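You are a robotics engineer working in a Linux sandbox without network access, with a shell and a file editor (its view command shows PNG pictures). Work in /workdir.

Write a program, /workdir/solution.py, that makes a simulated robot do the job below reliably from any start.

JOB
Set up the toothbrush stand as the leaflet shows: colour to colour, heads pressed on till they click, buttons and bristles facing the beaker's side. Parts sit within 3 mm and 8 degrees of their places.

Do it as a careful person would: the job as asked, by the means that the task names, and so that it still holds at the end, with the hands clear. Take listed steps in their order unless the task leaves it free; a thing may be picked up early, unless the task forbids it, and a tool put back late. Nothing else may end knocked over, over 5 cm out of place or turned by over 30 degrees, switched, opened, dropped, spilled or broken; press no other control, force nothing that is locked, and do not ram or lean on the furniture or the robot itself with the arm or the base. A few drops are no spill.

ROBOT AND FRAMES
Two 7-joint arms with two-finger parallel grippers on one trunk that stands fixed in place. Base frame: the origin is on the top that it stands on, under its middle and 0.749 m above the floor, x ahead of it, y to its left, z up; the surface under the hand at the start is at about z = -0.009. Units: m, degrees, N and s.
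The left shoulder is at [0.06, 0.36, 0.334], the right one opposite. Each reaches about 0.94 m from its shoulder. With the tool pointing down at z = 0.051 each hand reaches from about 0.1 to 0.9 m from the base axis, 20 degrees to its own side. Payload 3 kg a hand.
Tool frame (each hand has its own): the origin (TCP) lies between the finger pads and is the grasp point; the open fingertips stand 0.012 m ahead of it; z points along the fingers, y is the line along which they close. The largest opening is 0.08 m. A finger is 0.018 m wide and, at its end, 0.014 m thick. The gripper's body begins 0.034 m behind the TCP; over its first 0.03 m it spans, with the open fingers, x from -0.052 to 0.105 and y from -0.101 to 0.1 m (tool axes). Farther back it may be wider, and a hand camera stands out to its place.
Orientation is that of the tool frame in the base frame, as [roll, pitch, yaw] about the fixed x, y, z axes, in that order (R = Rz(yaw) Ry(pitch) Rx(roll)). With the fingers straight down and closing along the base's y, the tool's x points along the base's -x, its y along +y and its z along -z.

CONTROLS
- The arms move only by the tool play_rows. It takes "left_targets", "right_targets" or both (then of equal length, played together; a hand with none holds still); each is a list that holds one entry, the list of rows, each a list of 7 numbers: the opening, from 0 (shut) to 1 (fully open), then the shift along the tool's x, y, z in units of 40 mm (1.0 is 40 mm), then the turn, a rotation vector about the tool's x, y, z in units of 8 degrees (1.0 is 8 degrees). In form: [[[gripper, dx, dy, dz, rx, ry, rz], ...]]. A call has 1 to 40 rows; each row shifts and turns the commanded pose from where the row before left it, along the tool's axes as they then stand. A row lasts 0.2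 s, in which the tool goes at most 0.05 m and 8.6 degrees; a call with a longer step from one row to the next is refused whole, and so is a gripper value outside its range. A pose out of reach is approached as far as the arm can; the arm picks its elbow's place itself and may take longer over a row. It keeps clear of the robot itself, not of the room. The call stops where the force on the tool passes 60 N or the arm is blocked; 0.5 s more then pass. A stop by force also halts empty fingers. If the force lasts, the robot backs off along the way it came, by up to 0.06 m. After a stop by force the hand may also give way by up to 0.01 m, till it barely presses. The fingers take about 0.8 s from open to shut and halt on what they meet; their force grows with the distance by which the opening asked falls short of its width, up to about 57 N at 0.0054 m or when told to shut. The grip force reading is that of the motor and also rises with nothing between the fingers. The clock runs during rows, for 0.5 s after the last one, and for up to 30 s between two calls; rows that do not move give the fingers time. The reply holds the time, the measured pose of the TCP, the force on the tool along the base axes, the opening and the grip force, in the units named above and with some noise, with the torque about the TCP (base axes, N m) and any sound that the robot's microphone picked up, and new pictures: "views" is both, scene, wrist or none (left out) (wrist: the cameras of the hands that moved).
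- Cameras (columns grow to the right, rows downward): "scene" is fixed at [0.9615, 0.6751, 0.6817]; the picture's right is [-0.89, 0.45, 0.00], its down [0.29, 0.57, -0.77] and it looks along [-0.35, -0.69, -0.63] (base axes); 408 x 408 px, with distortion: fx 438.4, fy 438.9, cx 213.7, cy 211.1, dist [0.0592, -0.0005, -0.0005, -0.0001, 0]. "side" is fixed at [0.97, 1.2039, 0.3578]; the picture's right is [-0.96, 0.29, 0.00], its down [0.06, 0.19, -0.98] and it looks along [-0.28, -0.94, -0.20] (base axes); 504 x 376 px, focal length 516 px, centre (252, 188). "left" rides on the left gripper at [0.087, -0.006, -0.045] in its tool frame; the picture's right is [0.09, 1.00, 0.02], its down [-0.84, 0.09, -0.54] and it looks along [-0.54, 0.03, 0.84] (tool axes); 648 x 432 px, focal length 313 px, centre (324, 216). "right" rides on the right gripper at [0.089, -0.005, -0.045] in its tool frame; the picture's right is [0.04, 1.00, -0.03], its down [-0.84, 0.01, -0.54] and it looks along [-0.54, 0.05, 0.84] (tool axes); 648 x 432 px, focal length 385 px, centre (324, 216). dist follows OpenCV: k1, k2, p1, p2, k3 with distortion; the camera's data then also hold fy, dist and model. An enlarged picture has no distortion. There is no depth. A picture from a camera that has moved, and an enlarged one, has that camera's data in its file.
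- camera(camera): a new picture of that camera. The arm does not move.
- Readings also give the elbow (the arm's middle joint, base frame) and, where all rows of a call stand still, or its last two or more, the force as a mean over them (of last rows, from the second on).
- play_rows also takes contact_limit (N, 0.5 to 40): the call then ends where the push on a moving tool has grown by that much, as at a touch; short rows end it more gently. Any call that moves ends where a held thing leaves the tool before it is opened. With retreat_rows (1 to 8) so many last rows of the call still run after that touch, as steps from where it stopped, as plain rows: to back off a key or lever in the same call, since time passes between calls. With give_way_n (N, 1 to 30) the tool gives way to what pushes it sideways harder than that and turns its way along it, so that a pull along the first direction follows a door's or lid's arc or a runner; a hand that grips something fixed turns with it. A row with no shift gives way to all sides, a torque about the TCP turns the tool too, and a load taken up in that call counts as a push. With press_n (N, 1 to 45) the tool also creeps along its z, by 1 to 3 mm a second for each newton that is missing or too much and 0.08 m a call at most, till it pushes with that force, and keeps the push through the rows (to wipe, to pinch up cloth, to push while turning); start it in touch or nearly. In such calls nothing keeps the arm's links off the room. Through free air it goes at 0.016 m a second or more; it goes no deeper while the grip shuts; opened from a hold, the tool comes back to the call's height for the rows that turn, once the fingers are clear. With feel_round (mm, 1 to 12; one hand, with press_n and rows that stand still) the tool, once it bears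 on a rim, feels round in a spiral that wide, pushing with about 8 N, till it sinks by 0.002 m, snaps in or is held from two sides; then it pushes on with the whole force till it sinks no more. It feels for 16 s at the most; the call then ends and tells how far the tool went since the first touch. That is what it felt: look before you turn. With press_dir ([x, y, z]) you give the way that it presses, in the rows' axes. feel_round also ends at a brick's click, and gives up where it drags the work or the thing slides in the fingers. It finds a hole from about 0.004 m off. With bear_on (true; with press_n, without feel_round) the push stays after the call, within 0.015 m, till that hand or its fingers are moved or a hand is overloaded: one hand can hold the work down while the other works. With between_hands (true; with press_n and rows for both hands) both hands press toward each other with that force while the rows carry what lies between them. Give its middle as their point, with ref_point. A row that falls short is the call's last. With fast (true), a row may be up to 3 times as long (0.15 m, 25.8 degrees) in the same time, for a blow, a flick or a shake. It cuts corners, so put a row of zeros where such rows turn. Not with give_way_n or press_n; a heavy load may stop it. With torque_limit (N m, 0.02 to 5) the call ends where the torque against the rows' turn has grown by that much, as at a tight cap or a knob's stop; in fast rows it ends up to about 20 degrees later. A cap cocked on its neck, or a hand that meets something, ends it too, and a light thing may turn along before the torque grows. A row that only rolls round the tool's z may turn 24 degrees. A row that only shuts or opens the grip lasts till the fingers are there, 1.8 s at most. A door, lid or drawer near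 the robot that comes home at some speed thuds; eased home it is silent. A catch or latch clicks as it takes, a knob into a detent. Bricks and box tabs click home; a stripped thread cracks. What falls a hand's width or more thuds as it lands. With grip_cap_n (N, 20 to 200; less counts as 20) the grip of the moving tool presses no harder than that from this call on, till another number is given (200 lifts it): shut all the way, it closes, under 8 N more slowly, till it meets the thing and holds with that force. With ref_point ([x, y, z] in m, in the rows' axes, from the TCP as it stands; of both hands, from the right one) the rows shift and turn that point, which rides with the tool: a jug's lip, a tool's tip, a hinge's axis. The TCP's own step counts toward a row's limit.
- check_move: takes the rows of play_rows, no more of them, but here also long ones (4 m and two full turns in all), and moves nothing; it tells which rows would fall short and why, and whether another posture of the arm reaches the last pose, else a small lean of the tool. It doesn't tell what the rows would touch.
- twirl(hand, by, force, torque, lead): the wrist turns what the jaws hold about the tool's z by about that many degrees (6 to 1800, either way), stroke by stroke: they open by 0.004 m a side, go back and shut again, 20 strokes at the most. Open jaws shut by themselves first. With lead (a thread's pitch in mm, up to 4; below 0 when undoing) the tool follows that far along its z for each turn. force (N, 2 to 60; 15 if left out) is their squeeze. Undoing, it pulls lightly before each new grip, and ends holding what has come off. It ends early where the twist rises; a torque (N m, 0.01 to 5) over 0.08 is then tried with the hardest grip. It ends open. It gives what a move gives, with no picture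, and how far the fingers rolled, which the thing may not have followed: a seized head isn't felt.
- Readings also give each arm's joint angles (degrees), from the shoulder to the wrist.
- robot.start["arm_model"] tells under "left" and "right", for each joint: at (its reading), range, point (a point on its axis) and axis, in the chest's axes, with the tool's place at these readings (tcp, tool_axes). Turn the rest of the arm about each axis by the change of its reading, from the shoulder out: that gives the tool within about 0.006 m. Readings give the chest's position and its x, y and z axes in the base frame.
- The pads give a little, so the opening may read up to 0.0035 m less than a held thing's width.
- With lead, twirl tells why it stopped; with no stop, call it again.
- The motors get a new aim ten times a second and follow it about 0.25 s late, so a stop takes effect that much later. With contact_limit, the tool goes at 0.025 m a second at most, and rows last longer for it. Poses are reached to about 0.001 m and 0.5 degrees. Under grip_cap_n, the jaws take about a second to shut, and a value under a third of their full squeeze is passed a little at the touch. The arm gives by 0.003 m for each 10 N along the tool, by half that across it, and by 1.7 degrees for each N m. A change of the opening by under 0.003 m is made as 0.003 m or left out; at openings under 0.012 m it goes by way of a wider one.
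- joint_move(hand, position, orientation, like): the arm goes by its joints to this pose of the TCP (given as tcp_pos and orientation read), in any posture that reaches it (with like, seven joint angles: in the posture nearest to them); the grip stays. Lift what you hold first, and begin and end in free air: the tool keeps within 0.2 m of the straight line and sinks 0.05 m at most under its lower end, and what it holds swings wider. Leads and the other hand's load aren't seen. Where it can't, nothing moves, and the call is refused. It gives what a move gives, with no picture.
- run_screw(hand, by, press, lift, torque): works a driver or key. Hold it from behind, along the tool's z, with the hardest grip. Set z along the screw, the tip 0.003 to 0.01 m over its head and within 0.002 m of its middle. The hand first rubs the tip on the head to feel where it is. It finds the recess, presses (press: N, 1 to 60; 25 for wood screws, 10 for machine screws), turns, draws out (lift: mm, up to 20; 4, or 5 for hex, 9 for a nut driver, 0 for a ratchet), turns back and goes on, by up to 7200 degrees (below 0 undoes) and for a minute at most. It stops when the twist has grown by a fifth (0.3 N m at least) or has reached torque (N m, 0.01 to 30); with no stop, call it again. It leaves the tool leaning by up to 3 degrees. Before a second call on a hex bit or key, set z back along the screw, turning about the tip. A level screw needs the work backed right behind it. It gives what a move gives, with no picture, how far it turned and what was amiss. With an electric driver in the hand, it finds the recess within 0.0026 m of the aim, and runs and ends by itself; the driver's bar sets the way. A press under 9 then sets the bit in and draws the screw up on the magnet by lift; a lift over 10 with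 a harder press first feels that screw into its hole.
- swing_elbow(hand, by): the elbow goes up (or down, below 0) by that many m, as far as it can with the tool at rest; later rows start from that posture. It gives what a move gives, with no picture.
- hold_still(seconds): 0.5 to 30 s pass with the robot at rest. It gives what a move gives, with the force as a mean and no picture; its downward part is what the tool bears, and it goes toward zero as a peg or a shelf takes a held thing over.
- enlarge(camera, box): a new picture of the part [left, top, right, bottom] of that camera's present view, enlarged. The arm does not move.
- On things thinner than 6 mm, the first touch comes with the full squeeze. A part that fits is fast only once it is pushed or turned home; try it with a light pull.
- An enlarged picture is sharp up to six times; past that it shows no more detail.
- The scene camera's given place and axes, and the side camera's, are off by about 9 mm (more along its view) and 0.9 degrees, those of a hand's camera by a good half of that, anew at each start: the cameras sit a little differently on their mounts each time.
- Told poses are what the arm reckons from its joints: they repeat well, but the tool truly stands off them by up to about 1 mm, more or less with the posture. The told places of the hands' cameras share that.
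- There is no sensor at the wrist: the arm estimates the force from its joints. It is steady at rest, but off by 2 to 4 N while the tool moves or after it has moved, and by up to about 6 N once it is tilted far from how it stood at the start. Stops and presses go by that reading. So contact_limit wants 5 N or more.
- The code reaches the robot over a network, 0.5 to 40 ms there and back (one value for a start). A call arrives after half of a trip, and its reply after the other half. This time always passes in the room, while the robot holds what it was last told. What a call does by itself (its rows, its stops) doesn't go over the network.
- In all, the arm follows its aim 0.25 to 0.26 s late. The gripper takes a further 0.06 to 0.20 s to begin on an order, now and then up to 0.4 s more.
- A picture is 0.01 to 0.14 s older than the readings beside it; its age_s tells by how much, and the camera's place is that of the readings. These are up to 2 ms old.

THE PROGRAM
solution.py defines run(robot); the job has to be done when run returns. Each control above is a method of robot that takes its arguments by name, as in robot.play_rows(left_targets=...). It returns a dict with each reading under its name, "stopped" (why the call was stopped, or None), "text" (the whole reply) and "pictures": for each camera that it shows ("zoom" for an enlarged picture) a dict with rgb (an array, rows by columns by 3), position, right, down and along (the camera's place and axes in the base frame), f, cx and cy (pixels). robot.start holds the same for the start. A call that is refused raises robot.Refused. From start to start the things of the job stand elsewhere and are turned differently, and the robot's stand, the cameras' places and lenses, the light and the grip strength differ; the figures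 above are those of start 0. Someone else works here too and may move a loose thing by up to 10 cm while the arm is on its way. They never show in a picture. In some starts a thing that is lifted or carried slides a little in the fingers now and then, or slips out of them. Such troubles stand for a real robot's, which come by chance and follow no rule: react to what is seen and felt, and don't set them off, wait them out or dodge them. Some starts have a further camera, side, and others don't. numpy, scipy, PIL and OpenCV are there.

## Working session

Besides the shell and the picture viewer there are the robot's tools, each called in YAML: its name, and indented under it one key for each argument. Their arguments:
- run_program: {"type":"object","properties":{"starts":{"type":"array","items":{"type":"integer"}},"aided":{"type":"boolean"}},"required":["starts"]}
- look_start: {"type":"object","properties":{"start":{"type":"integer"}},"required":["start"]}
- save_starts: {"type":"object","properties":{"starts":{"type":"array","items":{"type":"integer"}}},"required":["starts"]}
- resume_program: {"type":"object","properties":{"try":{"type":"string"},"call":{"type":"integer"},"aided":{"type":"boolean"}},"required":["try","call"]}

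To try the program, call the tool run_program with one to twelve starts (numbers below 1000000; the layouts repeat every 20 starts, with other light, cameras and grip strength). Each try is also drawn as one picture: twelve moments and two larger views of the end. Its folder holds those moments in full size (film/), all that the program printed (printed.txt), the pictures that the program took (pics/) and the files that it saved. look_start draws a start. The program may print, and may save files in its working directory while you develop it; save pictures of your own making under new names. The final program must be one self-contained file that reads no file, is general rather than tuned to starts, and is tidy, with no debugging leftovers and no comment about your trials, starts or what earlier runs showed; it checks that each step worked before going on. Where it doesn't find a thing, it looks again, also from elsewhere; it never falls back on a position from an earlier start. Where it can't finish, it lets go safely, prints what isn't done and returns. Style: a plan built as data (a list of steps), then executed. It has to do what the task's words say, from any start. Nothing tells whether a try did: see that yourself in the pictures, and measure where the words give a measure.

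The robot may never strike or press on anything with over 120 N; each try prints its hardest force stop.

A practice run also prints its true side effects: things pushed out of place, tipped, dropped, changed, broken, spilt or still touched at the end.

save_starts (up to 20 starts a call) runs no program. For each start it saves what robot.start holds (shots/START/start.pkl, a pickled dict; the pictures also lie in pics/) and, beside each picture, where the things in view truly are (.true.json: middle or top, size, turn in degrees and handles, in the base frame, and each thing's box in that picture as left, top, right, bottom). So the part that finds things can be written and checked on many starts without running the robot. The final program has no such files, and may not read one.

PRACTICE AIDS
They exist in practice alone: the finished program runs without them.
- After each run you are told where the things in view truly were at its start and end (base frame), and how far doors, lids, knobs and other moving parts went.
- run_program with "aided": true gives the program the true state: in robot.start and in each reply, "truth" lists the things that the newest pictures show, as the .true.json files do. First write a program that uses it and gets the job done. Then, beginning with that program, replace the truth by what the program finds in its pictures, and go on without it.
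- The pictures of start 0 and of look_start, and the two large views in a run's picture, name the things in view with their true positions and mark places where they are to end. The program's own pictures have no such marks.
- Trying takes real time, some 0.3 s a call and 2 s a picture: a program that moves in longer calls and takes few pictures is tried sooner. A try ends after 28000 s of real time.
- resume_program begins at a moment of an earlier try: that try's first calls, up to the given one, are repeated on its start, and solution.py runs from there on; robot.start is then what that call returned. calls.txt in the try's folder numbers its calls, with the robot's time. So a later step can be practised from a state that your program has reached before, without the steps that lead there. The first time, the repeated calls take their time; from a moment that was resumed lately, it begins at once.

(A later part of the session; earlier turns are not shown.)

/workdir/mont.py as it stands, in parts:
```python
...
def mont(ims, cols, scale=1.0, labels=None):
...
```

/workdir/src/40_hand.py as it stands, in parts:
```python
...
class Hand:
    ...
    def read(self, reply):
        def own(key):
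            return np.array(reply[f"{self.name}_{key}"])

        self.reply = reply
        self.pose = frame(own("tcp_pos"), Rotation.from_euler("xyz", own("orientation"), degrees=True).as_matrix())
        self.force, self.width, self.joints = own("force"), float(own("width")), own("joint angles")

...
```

```bash
cd /workdir && ls && wc -l src/* dev/*.py && cat src/00_head.py src/10_shapes.py
```

```text
dev
lay.py
mont.py
pics
runs
shots
solution.py
src
start0
v
vl.py
   67 src/00_head.py
  143 src/10_shapes.py
  135 src/20_vision.py
  114 src/30_search.py
  137 src/40_hand.py
   11 dev/base.py
   31 dev/collect.py
   46 dev/lib0.py
   11 dev/t1.py
   19 dev/t2.py
   15 dev/t3.py
   50 dev/t4.py
   19 dev/t5.py
  798 total
"""Sets up the toothbrush stand: handles, marker rings, brush heads, beaker and toothpaste."""
import itertools

import cv2
import numpy as np
from scipy.optimize import least_squares
from scipy.spatial.transform import Rotation

MM = 0.001
UP = np.array([0.0, 0.0, 1.0])


# ---------------------------------------------------------------- geometry

def unit(v):
    v = np.asarray(v, float)
    return v / np.maximum(np.linalg.norm(v, axis=-1, keepdims=True), 1e-12)


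def wrap(angle, period=360.0):
    return (angle + period / 2) % period - period / 2


def heading(v):
    return np.degrees(np.arctan2(v[1], v[0]))


def angle_between(a, b):
    return np.degrees(np.arccos(np.clip(unit(a) @ unit(b), -1, 1)))


def frame(origin=(0, 0, 0), axes=np.eye(3)):
    pose = np.eye(4)
    pose[:3, :3], pose[:3, 3] = axes, origin
    return pose


def shift(x=0.0, y=0.0, z=0.0):
    return frame((x, y, z))


def turn(x=0.0, y=0.0, z=0.0):
    """The turn by a rotation vector in degrees."""
    return frame(axes=cv2.Rodrigues(np.radians([x, y, z], dtype=float))[0])


def turn_of(pose):
    return Rotation.from_matrix(pose[:3, :3]).as_rotvec(degrees=True)


def nudge(six):
    return shift(*six[:3]) @ turn(*six[3:6])


def carry(pose, points):
    return np.asarray(points) @ pose[:3, :3].T + pose[:3, 3]


def sized(factor):
    return np.diag([factor, factor, factor, 1.0])


def ramp(x, low, high):
    return np.clip((x - low) / (high - low), 0, 1)


inverse = np.linalg.inv


# ---------------------------------------------------------------- shapes
# All shapes are in mm at their nominal size: z runs up from the foot, x is the way a part faces.

COLOURS = ("teal", "orange", "purple", "yellow")


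class Loft:
    """A solid of oval sections (z, half depth, half width, drawn as an edge?), listed round its skin."""

    def __init__(self, sections, place=np.eye(4), bore=None):
        self.z, self.a, self.b, self.sharp = np.array(sections, float).T
        self.place, self.bore = place, bore
        self.outer = slice(0, int(np.argmax(self.z)) + 1)

    def point(self, i, t, angle):
        z, a, b = (v[i] + t * (v[i + 1] - v[i]) for v in (self.z, self.a, self.b))
        return np.stack(np.broadcast_arrays(a * np.cos(angle), b * np.sin(angle), z), -1)

    def facing(self, i, t, angle, eye):
        """The cosine between the skin's normal and the way to the eye."""
        here = self.point(i, t, angle)
        normal = np.cross(self.point(i, t, angle + 1e-4) - here, self.point(i, t + 1e-4, angle) - here)
        return (unit(normal * 1e8) * unit(eye - here)).sum(-1)

    def holds(self, points):
        x, y, z = np.moveaxis(carry(inverse(self.place), points), -1, 0)
        a, b = (np.interp(z, self.z[self.outer], v[self.outer], 1e-6, 1e-6) + 1e-6 for v in (self.a, self.b))
        inside = (x / a) ** 2 + (y / b) ** 2 < 0.94
        if self.bore:
            inside &= (z < self.bore[0]) | (np.hypot(x, y) > a - self.bore[1])
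        return inside

    def edges(self, eye, pitch):
        """Points and directions of the outline and the sharp rims as seen from the eye."""
        eye = carry(inverse(self.place), eye)
        points, ahead = [], []
        sweep = np.linspace(0, 2 * np.pi, 145)
        last = len(self.z) - 1
        for i in range(last):
            count = int(abs(self.z[i + 1] - self.z[i]) / pitch + 0.5)
            if count == 0 or self.z[i + 1] < self.z[i]:
                continue
            t = (np.arange(count) + 0.5) / count
            face = self.facing(i, t[:, None], sweep, eye)
            row, col = np.nonzero(face[:, 1:] * face[:, :-1] < 0)
            angle = sweep[col] + sweep[1] * face[row, col] / (face[row, col] - face[row, col + 1])
            points.append(self.point(i, t[row], angle))
            ahead.append(self.point(i, t[row] + 0.01, angle))
        for i in np.flatnonzero(self.sharp):
            angle = np.linspace(0, 2 * np.pi, max(16, int(np.pi * (self.a[i] + self.b[i]) / pitch)), False)
            sides = [(j, t) for j, t in ((i - 1, 1.0), (i, 0.0)) if 0 <= j < last]
            angle = angle[np.max([self.facing(j, t, angle, eye) for j, t in sides], 0) > 0]
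            points.append(self.point(*sides[0], angle))
            ahead.append(self.point(*sides[0], angle + 0.01))
        points, ahead = (carry(self.place, np.concatenate(v)) for v in (points, ahead))
        return points, unit(ahead - points)

    def skin(self, pitch):
        found = []
        for i in range(len(self.z) - 1):
            length = np.hypot(self.z[i + 1] - self.z[i], self.b[i + 1] - self.b[i])
            for t in np.linspace(0, 1, int(length / pitch) + 1, False):
                radius = self.b[i] + t * (self.b[i + 1] - self.b[i])
                count = 4 * int(1.6 * radius / pitch + 1.5)
                found.append(self.point(i, t, np.linspace(0, 2 * np.pi, count, False)))
        return carry(self.place, np.concatenate(found))


class Shape:
    """Solids, and lines printed on them (each a pair: points in order, their normals)."""

    def __init__(self, lofts, lines=(), pitch=2.0):
        self.lofts, self.lines, self.pitch = lofts, lines, pitch
        if lofts:
            self.skin = np.concatenate([loft.skin(4.0) for loft in lofts])
            self.height = self.skin[:, 2].max()

    def edges(self, eye):
        found = [loft.edges(eye, self.pitch) for loft in self.lofts]
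        for points, normals in self.lines:
            seen = (unit(eye - points) * normals).sum(-1) > 0.12
            found.append((points[seen], unit(np.gradient(points, axis=0))[seen]))
        points, ways = (np.concatenate(v) for v in zip(*found))
        if self.lofts:
            steps = np.geomspace(0.7, self.height * 1.1 + 15, 36)
            rays = points[:, None] + unit(eye - points)[:, None] * steps[:, None]
            hidden = np.any([loft.holds(rays).any(1) for loft in self.lofts], 0)
            points, ways = points[~hidden], ways[~hidden]
        return points, ways


def oval(x, y, a, b):
    angle = np.linspace(0, 2 * np.pi, int(1.2 * (a + b)), False)
    return np.stack([x + a * np.cos(angle), y + b * np.sin(angle), 0 * angle], -1), UP


def straight(start, end):
    return np.linspace(start, end, int(np.linalg.norm(np.subtract(end, start)) / 5)), UP


# The stand's frame lies in the middle of its top face, with x toward the beaker's side.
STAND_HALF = (68.0, 120.0)
STAND_HEIGHT = 28.0
SOCKETS = [(-40.0, y) for y in (-87.0, -29.0, 29.0, 87.0)]
WELLS = {"beaker": (30.0, -58.0, 27.6), "tube": (30.0, 58.0, 16.6)}
STAND = Shape([], [oval(x, y, 19.3, 21.3) for x, y in SOCKETS]
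              + [oval(x, y, r, r) for x, y, r in WELLS.values()]
              + [straight((s * 68, -104, 0), (s * 68, 104, 0)) for s in (-1, 1)]
              + [straight((-52, s * 120, 0), (52, s * 120, 0)) for s in (-1, 1)])


def printed(loft, z, angle):
    z, angle = np.broadcast_arrays(np.asarray(z, float), np.radians(angle))
    a, b = (np.interp(z, loft.z, v) for v in (loft.a, loft.b))
    return (np.stack([a * np.cos(angle), b * np.sin(angle), z], -1),
            unit(np.stack([b * np.cos(angle), a * np.sin(angle), 0 * z], -1)))


def handle_shape():
    body = Loft([(0, 0, 0, 0), (0, 11.6, 13.2, 1), (6, 12.1, 13.8, 0), (62, 12.1, 13.8, 0), (85, 12, 13.6, 0),
                 (105, 10.8, 12.3, 0), (118, 9.3, 10.8, 1), (118, 5.5, 5.5, 1), (126, 5.5, 5.5, 1),
                 (127, 4.3, 4.3, 0), (127, 2.35, 2.35, 1), (146, 2.35, 2.35, 1), (147, 1.5, 1.5, 1), (147, 0, 0, 0)])
    panel = [printed(body, np.linspace(26.3, 98.2, 48), side) for side in (-34.8, 34.8)]
    panel += [printed(body, z, np.linspace(-34.8, 34.8, 10)) for z in (26.3, 98.2)]
    return Shape([body], panel, 1.5)


SHAPES = {
    "handle": handle_shape(),
    "ring": Shape([Loft([(0, 5.9, 5.9, 0), (0, 10, 10, 1), (0.5, 10.3, 10.3, 0), (8.5, 10.3, 10.3, 0),
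                         (9, 10, 10, 1), (9, 6.7, 6.7, 1), (8, 5.9, 5.9, 1), (0, 5.9, 5.9, 0)], bore=(0, 4.3))],
                  pitch=1.0),
    "head": Shape([Loft([(0, 0, 0, 0), (0, 7.5, 7.5, 1), (22.4, 7.1, 7.1, 0), (40, 3.9, 3.9, 0), (58, 3.3, 3.3, 0)]),
                   Loft([(-3.5, 0, 0, 0), (-3.5, 5, 5, 1), (-1.3, 6.8, 6.8, 1), (3.2, 6.8, 6.8, 1),
                         (3.2, 6.2, 6.2, 0), (10.6, 6.2, 6.2, 1), (10.6, 0, 0, 0)], shift(z=63.2) @ turn(y=90))],
                  pitch=1.0),
    "beaker": Shape([Loft([(0, 0, 0, 0), (0, 25.8, 25.8, 1), (75, 28.1, 28.1, 1), (75, 25.4, 25.4, 1),
                           (4, 23.3, 23.3, 0), (4, 0, 0, 0)], bore=(4, 2.6))]),
    "tube": Shape([Loft([(0, 0, 0, 0), (0, 14.7, 14.7, 1), (21.1, 14.7, 14.7, 1), (50, 12.7, 16.8, 0),
                         (80, 8.1, 19, 0), (117, 1.3, 21.8, 0), (124, 1.3, 22, 1), (124, 0, 0, 0)])]),
}
```

```bash
cd /workdir && cat src/20_vision.py src/30_search.py
```

```text
# ---------------------------------------------------------------- pictures

# A paint's hue, how far the hue may stray, and its least saturation.
PAINTS = {"teal": (170, 17, 0.5), "orange": (25, 16, 0.5), "purple": (277, 28, 0.27), "yellow": (54, 13, 0.42),
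          "red": (357, 11, 0.5), "bristle": (206, 15, 0.45), "table": (203, 36, 0.15)}


def sample(image, pixels):
    """The image's values at the given (column, row) places; zero outside it."""
    flat = pixels.reshape(-1, pixels.shape[-2], 2).astype(np.float32)
    return cv2.remap(image, flat, None, cv2.INTER_LINEAR).reshape(pixels.shape[:-1] + image.shape[2:])


class View:
    """A picture with the pose of its camera."""

    def __init__(self, picture, correction=np.eye(4)):
        self.rgb = picture["rgb"]
        axes = Rotation.from_matrix(np.transpose([picture[k] for k in ("right", "down", "along")]))
        self.told = frame(picture["position"], axes.as_matrix())
        self.pose = self.told @ correction
        self.f = picture["f"]
        self.centre = np.array([picture["cx"], picture["cy"]]) - 0.5
        self.size = np.array(self.rgb.shape[1::-1])
        self.blocked = np.zeros(self.rgb.shape[:2], np.uint8)
        self._slopes = None

    def paint(self, name, balance):
        """How much each pixel, from 0 to 1, looks like the named paint."""
        rgb = cv2.GaussianBlur(self.rgb.astype(np.float32), (0, 0), 0.7)
        if name == "pale":
            usual, light = np.percentile(rgb[::4, ::4, 0], (50, 99))
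            return np.clip((rgb[..., 0] - usual) / (light - usual + 1), -0.2, 1) - 0.3
        hue, strength, value = cv2.split(cv2.cvtColor((rgb + 4) * np.float32(balance / 255), cv2.COLOR_RGB2HSV))
        if name == "white":
            level = value * (1 - strength)
            dark, light = np.percentile(level[::3, ::3], (35, 99.7))
            return ramp(level, dark, 0.3 * dark + 0.7 * light) * ramp(strength, 0.3, 0.18)
        middle, width, weakest = PAINTS[name]
        off = np.abs(wrap(hue - middle))
        return ramp(off, width + 5, width - 5) * ramp(strength, weakest - 0.08, weakest + 0.08) * ramp(value, 0.05, 0.12)

    def pixels(self, points):
        """Pixels of points in the camera's frame."""
        return self.centre + self.f * points[..., :2] / np.maximum(points[..., 2:], 0.005)

    def project(self, points):
        return self.pixels(carry(inverse(self.pose), points))

    def shows(self, pixels, margin=3):
        return np.all((pixels > margin) & (pixels < self.size - 1 - margin), -1)

    def slopes(self, pixels, normals):
        """How fast the colour changes along the normals, less what it changes across them."""
        if self._slopes is None:
            smooth = cv2.GaussianBlur(np.log(self.rgb.astype(np.float32) + 40), (0, 0), 1.0)
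            self._slopes = [cv2.Sobel(smooth, -1, *order, scale=0.125) for order in ((1, 0), (0, 1))]
        gx, gy = (sample(g, pixels) for g in self._slopes)
        nx, ny = normals[..., :1], normals[..., 1:]
        along = np.linalg.norm(gx * nx + gy * ny, axis=-1)
        return np.maximum(along - np.linalg.norm(gy * nx - gx * ny, axis=-1), 0)


def outline(view, shape, to_camera, blocked):
    """The edge points of a shape that a view shows, with their pixels and their normals there."""
    points, ways = shape.edges(inverse(to_camera)[:3, 3])
    pixels = view.pixels(carry(to_camera, points))
    normals = unit(view.pixels(carry(to_camera, points + 0.05 * ways)) - pixels)[:, ::-1] * (1, -1)
    keep = view.shows(pixels)
    if keep.any():
        keep &= sample(blocked, pixels) == 0
    return points[keep], pixels[keep], normals[keep]


def edges_near(view, pixels, normals, reach, count=5):
    """The strongest edges of the picture along each normal: their offsets in pixels and weights."""
    steps = np.arange(-int(reach) - 1, int(reach) + 2)
    slope = view.slopes(pixels[:, None] + normals[:, None] * steps[:, None], normals[:, None])
    before, here, after = slope[:, :-2], slope[:, 1:-1], slope[:, 2:]
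    peak = np.where((here > before) & (here >= after), here, 0)
    offset = steps[1:-1] + np.clip(0.5 * (after - before) / np.maximum(2 * here - before - after, 1e-6), -1, 1)
    best = np.argsort(-peak, 1)[:, :count]
    peak, offset = np.take_along_axis(peak, best, 1), np.take_along_axis(offset, best, 1)
    return offset, peak ** 2 / (peak ** 2 + 0.04 ** 2)


def align(sights, shape, to_camera, spread, reach, first=0.0):
    """Fits a shape's edges to those in pictures.

    sights are pairs (view, mask of what is hidden); to_camera(x, view) places the shape for the
    unknowns x, which are expected within spread of zero; reach is how far off the edges may be at first.
    Returns x, the share of the outline that lies on an edge, and the doubt left in x.
    """
    spread = np.asarray(spread, float)
    x, share, normal = np.zeros(len(spread)) + first, 0.0, np.eye(len(spread))
    for width in reach * np.array([1, 0.6, 0.3, 0.15, 0.05, 0]):
        rows = []
        for view, blocked in sights:
            placed = to_camera(x * spread, view)
            points, pixels, normals = outline(view, shape, placed, blocked)
            if len(points) < 8:
                continue
            per_metre = view.f / np.median(carry(placed, points)[:, 2])
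            sigma = max(width * per_metre, 0.15 * MM * per_metre, 0.7)
            moved = [view.pixels(carry(to_camera((x + d) * spread, view), points)) for d in np.eye(len(x)) * 1e-3]
            jacobian = ((np.array(moved) - pixels) * normals).sum(-1).T * 1e3
            offset, weight = edges_near(view, pixels, normals, min(2.5 * sigma + 2, 120))
            rows.append((jacobian / sigma, offset / sigma, weight))
        if not rows:
            return 0 * x, 0.0, spread
        jacobian, offset, weight = (np.concatenate(v) for v in zip(*rows))
        step = np.zeros(len(x))
        for narrow in (1, 1, 1, 1.4, 1.4, 1.4) if width else (1,) * 5:
            pull = weight * np.exp(-0.5 * (narrow * (offset - (jacobian @ step)[:, None])) ** 2)
            total = pull.sum(1) + 1e-9
            trust = total / (total + 0.15)
            weighted = jacobian.T * trust * 0.25
            normal = weighted @ jacobian + np.eye(len(x))
            step = np.linalg.solve(normal, weighted @ ((pull * offset).sum(1) / total) - x)
        x += step
        share = ((np.abs(offset - (jacobian @ step)[:, None]) < 2) & (weight > 0.2)).any(1).mean()
    return x * spread, share, np.sqrt(np.diag(inverse(normal))) * spread


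def align_widely(sights, shape, to_camera, spread, reach, tries, enough=0.85):
    """As align, from several first guesses; keeps the best."""
    guesses = np.random.default_rng(0).normal(size=(tries, len(spread)))
    best = align(sights, shape, to_camera, spread, reach)
    for first in guesses:
        if best[1] >= enough:
            break
        best = max(best, align(sights, shape, to_camera, spread, reach, first), key=lambda fit: fit[1])
    return best


# ---------------------------------------------------------------- searching

class Chart:
    """What several views agree on, as level maps of each paint."""

    def __init__(self, views, balance, low, high, cell):
        self.views, self.balance, self.cell = views, balance, cell
        self.low = np.array(low, float)
        self.counts = np.ceil((high - self.low) / cell).astype(int)
        self.paints, self.layers = {}, {}

    def layer(self, paint, z):
        key = paint, round(z / self.cell / 2)
        if paint not in self.paints:
            self.paints[paint] = [np.dstack([v.paint(paint, self.balance), np.ones(v.blocked.shape)]).astype(np.float32)
                                  * (v.blocked == 0)[..., None] for v in self.views]
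        if key not in self.layers:
            plane = np.array([[0, self.cell, self.low[0]], [self.cell, 0, self.low[1]], [0, 0, z], [0, 0, 1]])
            total = 0
            for view, image in zip(self.views, self.paints[paint]):
                lens = np.array([[view.f, 0, view.centre[0]], [0, view.f, view.centre[1]], [0, 0, 1]])
                total = total + cv2.warpPerspective(image, lens @ inverse(view.pose)[:3] @ plane,
                                                    tuple(int(n) for n in self.counts[::-1]),
                                                    flags=cv2.INTER_LINEAR | cv2.WARP_INVERSE_MAP)
            self.layers[key] = total[..., 0] / (total[..., 1] + 0.3)
        return self.layers[key]

    def find(self, probes, placings, count, apart):
        """The best places for a pattern, as pairs (score, pose).

        probes are triples (paint, weight, points); each placing is tried at every cell of the chart.
        """
        rows, columns = self.counts
        best, which = np.full((rows, columns), -9, np.float32), np.zeros((rows, columns), int)
        for k, placing in enumerate(placings):
            score = np.zeros_like(best)
            for paint, weight, points in probes(placing):
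                for x, y, z in points:
                    i, j = round(x / self.cell), round(y / self.cell)
                    if abs(i) < rows and abs(j) < columns:
                        seen = self.layer(paint, z)[max(i, 0):rows + min(i, 0), max(j, 0):columns + min(j, 0)]
                        score[max(-i, 0):rows - max(i, 0), max(-j, 0):columns - max(j, 0)] += weight / len(points) * seen
            which[score > best] = k
            best = np.maximum(best, score)
        best, found = cv2.GaussianBlur(best, (0, 0), 1.0), []
        for _ in range(count):
            i, j = np.unravel_index(np.argmax(best), best.shape)
            found.append((float(best[i, j]), shift(*self.low + np.array([i, j]) * self.cell) @ placings[which[i, j]]))
            cv2.circle(best, (int(j), int(i)), int(apart / self.cell), -9, -1)
        return found


def border(half_x, half_y, z=0.0, count=6):
    """Points along the sides of a rectangle."""
    along = np.linspace(-0.85, 0.85, count)
    return np.array([(s * half_x, t * half_y, z) for s in (-1, 1) for t in along]
                    + [(t * half_x, s * half_y, z) for s in (-1, 1) for t in along])


def stand_probes(placing):
    pattern = [(0.7, border(58, 106)), (0.3, [(-40, y, 0) for y in (-58, 0, 58)] + [(0, y, 0) for y in (-20, 20, 60)]),
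               (-0.5, border(80, 136)), (-0.5, [(x + d, y + d, 0) for x, y in SOCKETS for d in (-4, 4)])]
    return [("pale", weight, carry(placing @ sized(MM), points)) for weight, points in pattern]


def fit_stand(view, pose, scale, spread, reach, tries, blocked=None):
    x, share, _ = align_widely([(view, view.blocked if blocked is None else blocked)], STAND,
                               lambda x, v: inverse(v.pose) @ pose @ nudge(x) @ sized(scale),
                               spread, reach, tries, 0.92)
    return pose @ nudge(x), share


def find_stand(views):
    """The stand's rough pose and the size of a nominal mm, or None."""
    chart = Chart(views, np.ones(3), (0.1, -0.6), (0.9, 0.6), 0.004)
    sights = [(view, view.blocked) for view in views]
    for _, pose in chart.find(stand_probes, [shift(z=0.022) @ turn(z=a) for a in range(0, 360, 4)], 4, 0.04):
        def to_camera(x, view, pose=pose):
            k = 7 + 2 * views.index(view)
            return shift(*x[k:k + 2]) @ inverse(view.pose) @ pose @ nudge(x) @ sized(MM * (1 + x[6]))

        spread = [0.006, 0.006, 0.004, 0.1, 0.1, 2, 0.05] + [0.004] * (2 * len(views))
        x, share, _ = align_widely(sights, STAND, to_camera, spread, 0.006, 8)
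        if share > 0.6:
            return pose @ nudge(x), MM * (1 + x[6])
    return None


def calibrate(views_by_hand, pose, scale):
    """From views of the stand: its pose, the scale of all parts and how each camera truly sits."""
    marks = border(*STAND_HALF, count=3) * 0.8
    sightings = []
    for k, views in enumerate(views_by_hand):
        fits = [(view, *fit_stand(view, pose, scale, [0.008] * 3 + [0.7] * 3, 0.005, 25)) for view in views]
        good = [(k, view, view.project(carry(seen, marks * scale))) for view, seen, share in fits if share > 0.75]
        if len(good) < 4:
            return None
        sightings += good
    spread = np.array([0.02, 0.02, 0.02, 0.05, 0.05, 5, 0.1] + [0.004, 0.004, 0.007, 0.5, 0.5, 0.5] * len(views_by_hand))

    def misses(z):
        x, found = z * spread, []
        for k, view, pixels in sightings:
            seen = carry(inverse(view.told @ nudge(x[7 + 6 * k:])) @ pose @ nudge(x), marks * scale * (1 + x[6]))
            found.append(((view.pixels(seen) - pixels) * seen[:, 2:] / view.f / (0.6 * MM)).ravel())
        return np.concatenate(found + [z])

    result = least_squares(misses, np.zeros(len(spread)), loss="soft_l1", f_scale=2)
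    if np.percentile(np.abs(result.fun), 95) > 2.5:
        return None
    x = result.x * spread
    return pose @ nudge(x), scale * (1 + x[6]), [nudge(x[7 + 6 * k:]) for k in range(len(views_by_hand))]
```

```bash
cd /workdir && cat src/40_hand.py dev/collect.py dev/base.py dev/t5.py; cat mont.py; ls runs shots
```

```text
# ---------------------------------------------------------------- arms

TOOL_DOWN = frame(axes=np.diag([-1.0, 1.0, -1.0]))
FULL_OPENING = 0.08


class Setback(Exception):
    """A step did not go as planned."""


class Hand:
    """One arm with its gripper and camera."""

    def __init__(self, robot, name):
        self.robot, self.name = robot, name
        self.side = 1 if name == "left" else -1
        self.shoulder = np.add(robot.start["chest position"], robot.start["arm_model"][name]["point"][0])
        self.read(robot.start)
        self.aim, self.opening = self.pose, self.width
        picture = robot.start["pictures"].get(name) or robot.camera(camera=name)["pictures"][name]
        first = View(picture)
        self.mount, self.f, self.size = inverse(self.pose) @ first.told, first.f, first.size
        self.correction = np.eye(4)

    def read(self, reply):
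        def own(key):
            return np.array(reply[f"{self.name}_{key}"])

        self.reply = reply
        self.pose = frame(own("tcp_pos"), Rotation.from_euler("xyz", own("orientation"), degrees=True).as_matrix())
        self.force, self.width, self.joints = own("force"), float(own("width")), own("joint angles")

    def posture(self, poses):
        """For tool poses, with the elbow up: the wrist's place, its bend and its roll (the last joint)."""
        x, z, tip = (poses[..., :3, i] for i in (0, 2, 3))
        forearm = unit((tip - self.shoulder) * (1, 1, 0)) - 0.3 * UP
        for _ in range(6):
            outward = unit(forearm - z * (forearm * z).sum(-1, keepdims=True))
            wrist = tip - 0.207 * z - 0.088 * outward - self.shoulder
            span = np.clip(np.linalg.norm(wrist, axis=-1, keepdims=True), 0.1, 0.719)
            at_wrist = np.arccos((span ** 2 + 0.3928 ** 2 - 0.3266 ** 2) / (2 * span * 0.3928))
            rise = np.arcsin(unit(wrist)[..., 2:]) - at_wrist - np.radians(12.1)
            forearm = unit(wrist * (1, 1, 0)) * np.cos(rise) + UP * np.sin(rise)
        bend = np.degrees(np.arctan2((forearm * outward).sum(-1), (forearm * z).sum(-1)))
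        roll = np.arctan2((np.cross(outward, x) * z).sum(-1), -(outward * x).sum(-1))
        return wrist + self.shoulder, bend, wrap(self.side * np.degrees(roll) + 45) - 45

    def strain(self, poses):
        """0 for easy poses, about 1 where the arm comes to the end of its reach or of a joint."""
        wrist, bend, roll = self.posture(poses)
        span = np.linalg.norm(wrist - self.shoulder, axis=-1)
        near = np.linalg.norm(poses[..., :2, 3] - self.shoulder[:2], axis=-1)
        return np.max([0 * span, (span - 0.62) / 0.08, (0.32 - span) / 0.08, (40 - bend) / 22,
                       (np.abs(roll + 45) - 120) / 35, (0.33 - near) / 0.08], 0)

    def path(self, targets, step=0.045, swing=8.0):
        """Poses in short steps along straight lines through the targets, rolling the way the wrist has room."""
        poses, roll = [self.aim], self.joints[6]
        for target in targets:
            start = poses[-1]
            change = inverse(start) @ target
            lean = unit(np.cross(UP, change[:3, 2])) * angle_between(UP, change[:3, 2])
            new_roll = self.posture(target)[2]
            expected = self.side * (roll - new_roll)
            twist = turn_of(turn(*-lean) @ change)[2]
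            if abs(twist) > 10:
                twist = expected + wrap(twist - expected)
            count = int(max(np.linalg.norm(change[:3, 3]) / step, np.hypot(np.linalg.norm(lean), twist) / swing)) + 1
            poses += [start @ shift(*t * change[:3, 3]) @ turn(*t * lean) @ turn(z=t * twist)
                      for t in np.arange(1, count + 1) / count]
            roll = new_roll
        return poses

    def rows(self, poses):
        changes = [inverse(a) @ b for a, b in zip(poses, poses[1:])]
        grip = np.clip(self.opening / FULL_OPENING, 0, 1)
        rows = [np.r_[grip, c[:3, 3] / 0.04, turn_of(c) / 8].tolist() for c in changes]
        return {f"{self.name}_targets": [rows]}

    def reaches(self, *targets):
        try:
            reply = self.robot.check_move(**self.rows(self.path(targets, 0.2, 30)))
        except self.robot.Refused:
            return False
        return "fall short" not in reply["text"]

    def play(self, poses, **options):
        """Follows the poses; returns why the arm stopped early, if it did."""
        for first in range(0, len(poses) - 1, 40):
            batch = poses[first:first + 41]
            try:
                self.read(self.robot.play_rows(**self.rows(batch), **options))
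            except self.robot.Refused as refusal:
                raise Setback(f"the {self.name} arm refused a move: {refusal}") from refusal
            miss = inverse(batch[-1]) @ self.pose
            there = np.linalg.norm(miss[:3, 3]) < 3 * MM and np.linalg.norm(turn_of(miss)) < 1.5
            self.aim = batch[-1] if there and not self.reply["stopped"] and "press_n" not in options else self.pose
            if self.reply["stopped"]:
                return self.reply["stopped"]
        return None

    def move(self, *targets, step=0.045, **options):
        """Moves through free air."""
        stopped = self.play(self.path(targets, step), **options)
        if stopped:
            raise Setback(f"the {self.name} arm stopped: {stopped}")
        if np.linalg.norm(self.pose[:3, 3] - targets[-1][:3, 3]) > 0.02:
            raise Setback(f"the {self.name} arm fell short")

    def set_jaws(self, opening, **options):
        self.opening = opening
        self.play([self.aim] * 2, **options)

    def camera_pose(self, pose=None):
        return (self.pose if pose is None else pose) @ self.mount @ self.correction

    def facing(self, target, distance, bearing, dip):
        """The tool pose from which the camera looks at the target along a bearing, dipping below the level."""
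        eye = self.camera_pose(np.eye(4))
        pose = turn(z=bearing) @ turn(y=dip - 90 + angle_between(eye[:3, 2], UP)) @ TOOL_DOWN
        return shift(*target - carry(pose @ eye, (0, 0, distance))) @ pose

    def picture(self, points=None, margin=0.0):
        """A picture enlarged so that it just holds the points and a margin round them."""
        low, span = np.zeros(2), self.size
        if points is not None:
            seen = carry(inverse(self.camera_pose()), np.reshape(points, (-1, 3)))
            depth = np.maximum(seen[:, 2:], 0.02)
            pixels = self.size / 2 + self.f * seen[:, :2] / depth
            first = np.clip((pixels - self.f * margin / depth).min(0), 0, self.size)
            last = np.clip((pixels + self.f * margin / depth).max(0), 0, self.size)
            span = np.ceil(self.size * max(1 / 6, *(last - first) / self.size))
            low = np.clip(np.round((first + last - span) / 2), 0, self.size - span)
        reply = self.robot.enlarge(camera=self.name, box=[int(v) for v in (*low, *low + span)])
        return View(reply["pictures"]["zoom"], self.correction)

import pickle
def run(robot):
    H=[Hand(robot,'left'),Hand(robot,'right')]; LOG=[]; out=open('log.txt','w')
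    st=[t for t in robot.start['truth'] if t['name']=='toothbrush stand'][0]
    c=np.array(st['centre'])+[0,0,0.014]
    S=frame(c)@turn(z=st['yaw']-90)
    corners=carry(S,[(x,y,0) for x in(-.07,.07) for y in(-.125,.125)])
    def go(h,P):
        try: h.move(P)
        except Setback as e: print(e)
        print(h.name,P[:3,3].round(3),h.joints,np.round(h.posture(P)[1:],1),'%.2f'%h.strain(P),((h.pose-P)[:3,3]*1e3).round(1),file=out)
    def shot(h,tag,*a):
        v=h.picture(*a); LOG.append(dict(tag=tag,hand=h.name,pic=dict(rgb=v.rgb,position=v.told[:3,3],right=v.told[:3,0],down=v.told[:3,1],along=v.told[:3,2],f=v.f,cx=v.centre[0]+.5,cy=v.centre[1]+.5),pose=h.pose))
    def best(h,target,d,b,dip):
        C=[(abs(db)/40+abs(dd)/15,h.facing(target,d,b+db,dip+dd)) for db in range(-180,180,15) for dd in(-15,-8,0,8,15)]
        return min(C,key=lambda q:q[0]+3*h.strain(q[1])**2)[1]
    park=lambda h: shift(0.42,0.5*h.side,0.42)@TOOL_DOWN
    for h in H:
        go(h,h.facing(np.array([0.46,0.24*h.side,0]),0.56,0,82)); shot(h,'first')
    for h in H: go(h,park(h))
    for h in H:
        az=heading(c-h.shoulder)
        for b,dip,d in((80,55,.34),(20,85,.5),(0,60,.24),(-50,50,.42),(-110,55,.34)):
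            go(h,best(h,c,d,az+b*h.side,dip)); shot(h,'cal',corners,0.01)
        pts=[t['centre'] for t in robot.start['truth'] if t['name']==('brush head' if h.side>0 else 'toothbrush handle')]
        z=np.mean(pts,0)*[1,1,0]+[0.02,0,0.03]; az=heading(z-h.shoulder)
        for b,dip,d in((-140,60,.44),(-60,88,.46),(60,60,.44)):
            go(h,best(h,z,d,az+b*h.side,dip)); shot(h,'zone')
        go(h,park(h))
    pickle.dump(dict(log=LOG,truth=robot.camera(camera='scene')['truth']),open('survey.pkl','wb'))
import glob,pickle,sys,time,json,os
sys.path.insert(0,'/workdir')
from mont import mont
for _f in sorted(glob.glob('/workdir/src/*.py')): exec(compile(open(_f).read(),_f,'exec'))
np.set_printoptions(precision=2,suppress=True,linewidth=170)
def draw(view,items,scale=1):
    im=cv2.resize(view.rgb[:,:,::-1].copy(),None,fx=scale,fy=scale,interpolation=cv2.INTER_CUBIC)
    for shape,pose in items:
        _,px,n=outline(view,shape,inverse(view.pose)@pose,view.blocked)
        for p in (px+0.5)*scale-0.5: cv2.circle(im,tuple(np.round(p*8).astype(int)),8,(0,255,0),-1,cv2.LINE_AA,3)
    return im
exec(open('dev/base.py').read())
out={}
for f in sorted(glob.glob('runs/*/survey.pkl')):
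    D=pickle.load(open(f,'rb')); L=D['log']; st=[t for t in D['truth'] if 'stand' in t['name']][0]
    t=time.time()
    S,sc=find_stand([View(l['pic']) for l in L if l['tag']=='first'])
    VV=[[View(l['pic']) for l in L if l['tag']=='cal' and l['hand']==h] for h in('left','right')]
    S,sc,cor=calibrate(VV,S,sc)
    res=[]
    for V,c in zip(VV,cor):
        for v in V: v.pose=v.told@c; res.append(fit_stand(v,S,sc,[.003]*3+[.2]*3,.001,0)[0][:3,3]-S[:3,3])
    def col(V,P):
        c=np.concatenate([sample(v.rgb,v.project(P)[None])[0][v.shows(v.project(P))] for v in V]).astype(float)+1; return np.median(c/c[:,1:2],0)[[0,2]]
    Z=[View(l['pic'],cor[l['hand']=='right']) for l in L if l['tag']=='zone']
    hd=np.mean([t['centre'] for t in D['truth'] if t['name']=='brush head'],0)*[1,1,0]; hn=np.mean([t['centre'] for t in D['truth'] if t['name']=='toothbrush handle'],0)*[1,1,0]
    well=carry(S,(border(10,10,-8)+[30,-58,0])*sc)
    print(f[14:-11],(S[:3,3]-[*st['centre'][:2],st['foot_top_z'][1]])*1e3,'%.4f'%(sc*240/st['size'][0]),np.std(res,0)*1e3,'%.1fs'%(time.time()-t),'well',col(VV[0],well),col(VV[1],well),'tray/well',col(Z[:3],border(.05,.05)+hd)/col(VV[0],well),col(Z[3:],border(.04,.04)+hn+[.02,0,0])/col(VV[1],well))
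    out[f]=dict(S=S,sc=sc,left=cor[0],right=cor[1],well=col(VV[0]+VV[1],well),tray=col(Z[:3],border(.05,.05)+hd))
pickle.dump(out,open('dev/cals.pkl','wb'))
import sys, cv2, numpy as np
def mont(ims, cols, scale=1.0, labels=None):
    ims=[cv2.resize(i,None,fx=scale,fy=scale,interpolation=cv2.INTER_CUBIC if scale>1 else cv2.INTER_AREA) if scale!=1 else i.copy() for i in ims]
    h=max(i.shape[0] for i in ims); w=max(i.shape[1] for i in ims)
    rows=(len(ims)+cols-1)//cols
    out=np.zeros((rows*h,cols*w,3),np.uint8)
    for k,i in enumerate(ims):
        if i.ndim==2: i=cv2.cvtColor(i,cv2.COLOR_GRAY2BGR)
        if labels: cv2.putText(i,str(labels[k]),(3,14),0,0.5,(0,0,255),1)
        out[k//cols*h:k//cols*h+i.shape[0],k%cols*w:k%cols*w+i.shape[1]]=i
    return out
if __name__=='__main__':
    out,cols,scale=sys.argv[1],int(sys.argv[2]),float(sys.argv[3])
    fs=sys.argv[4:]
    cv2.imwrite(out,mont([cv2.imread(f) for f in fs],cols,scale,[f[-28:] for f in fs]))
runs:
002_start2
004_start0
005_start0
006_start11
006_start12
006_start5
006_start7
007_start20
007_start21
007_start23
007_start24
007_start26
007_start28
007_start29
007_start30
007_start33
007_start35
007_start37
007_start38

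shots:
0
1
10
1012
11
12
13
14
15
16
17
18
19
2
20
27
3
30
31
32
33
35
4
47
5
52
6
7
8
9
```

```bash
cd /workdir && mkdir -p v && python3 - <<'E'
exec(open('dev/base.py').read())
for n in ('006_start12','007_start20'):
    D=pickle.load(open(f'runs/{n}/survey.pkl','rb')); L=D['log']
    ims=[l['pic']['rgb'][:,:,::-1] for l in L if l['tag'] in('first','zone')]
    cv2.imwrite(f'v/{n}.png',mont(ims,3,0.8))
E
cat lay.py; python3 lay.py 0
```

```text
import json,pickle,sys
for s in sys.argv[1:]:
    d=pickle.load(open(f'shots/{s}/start.pkl','rb'))
    t=json.load(open(f'shots/{s}/pics/000_scene.true.json'))['things']
    print('==',s,d['left_tcp_pos'],d['right_tcp_pos'], 'side' in d['pictures'])
    by={}
    for x in t: by.setdefault(x['name'],[]).append(x)
    for n,l in by.items():
        print('  ',n[-8:],l[0]['size'],' '.join('(%d,%d,%d|%d%s)'%(x['centre'][0]*1000,x['centre'][1]*1000,x['foot_top_z'][0]*1000,x['yaw'],'' if x['tilt']==0 else ' T%d'%x['tilt']) for x in l))
== 0 [0.5241, 0.266, 0.2448] [0.5371, -0.2453, 0.3359] True
   sh stand [0.257, 0.145, 0.03] (537,-4,-9|92)
   h handle [0.03, 0.026, 0.157] (537,-341,-5|-21) (545,-243,-5|-22) (480,-233,-5|146) (482,-283,-5|-124)
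   ker ring [0.022, 0.022, 0.01] (622,266,-5|173) (701,290,-9|-178) (661,319,-5|-179) (594,403,-9|-95)
   g beaker [0.06, 0.06, 0.08] (635,-293,-5|137)
   othpaste [0.047, 0.032, 0.133] (477,279,-5|25)
   ush head [0.016, 0.019, 0.075] (533,210,-5|98) (565,231,-5|114) (567,283,-5|62) (557,321,-5|101)
   ead tray [0.213, 0.265, 0.016] (555,262,-9|87)
```

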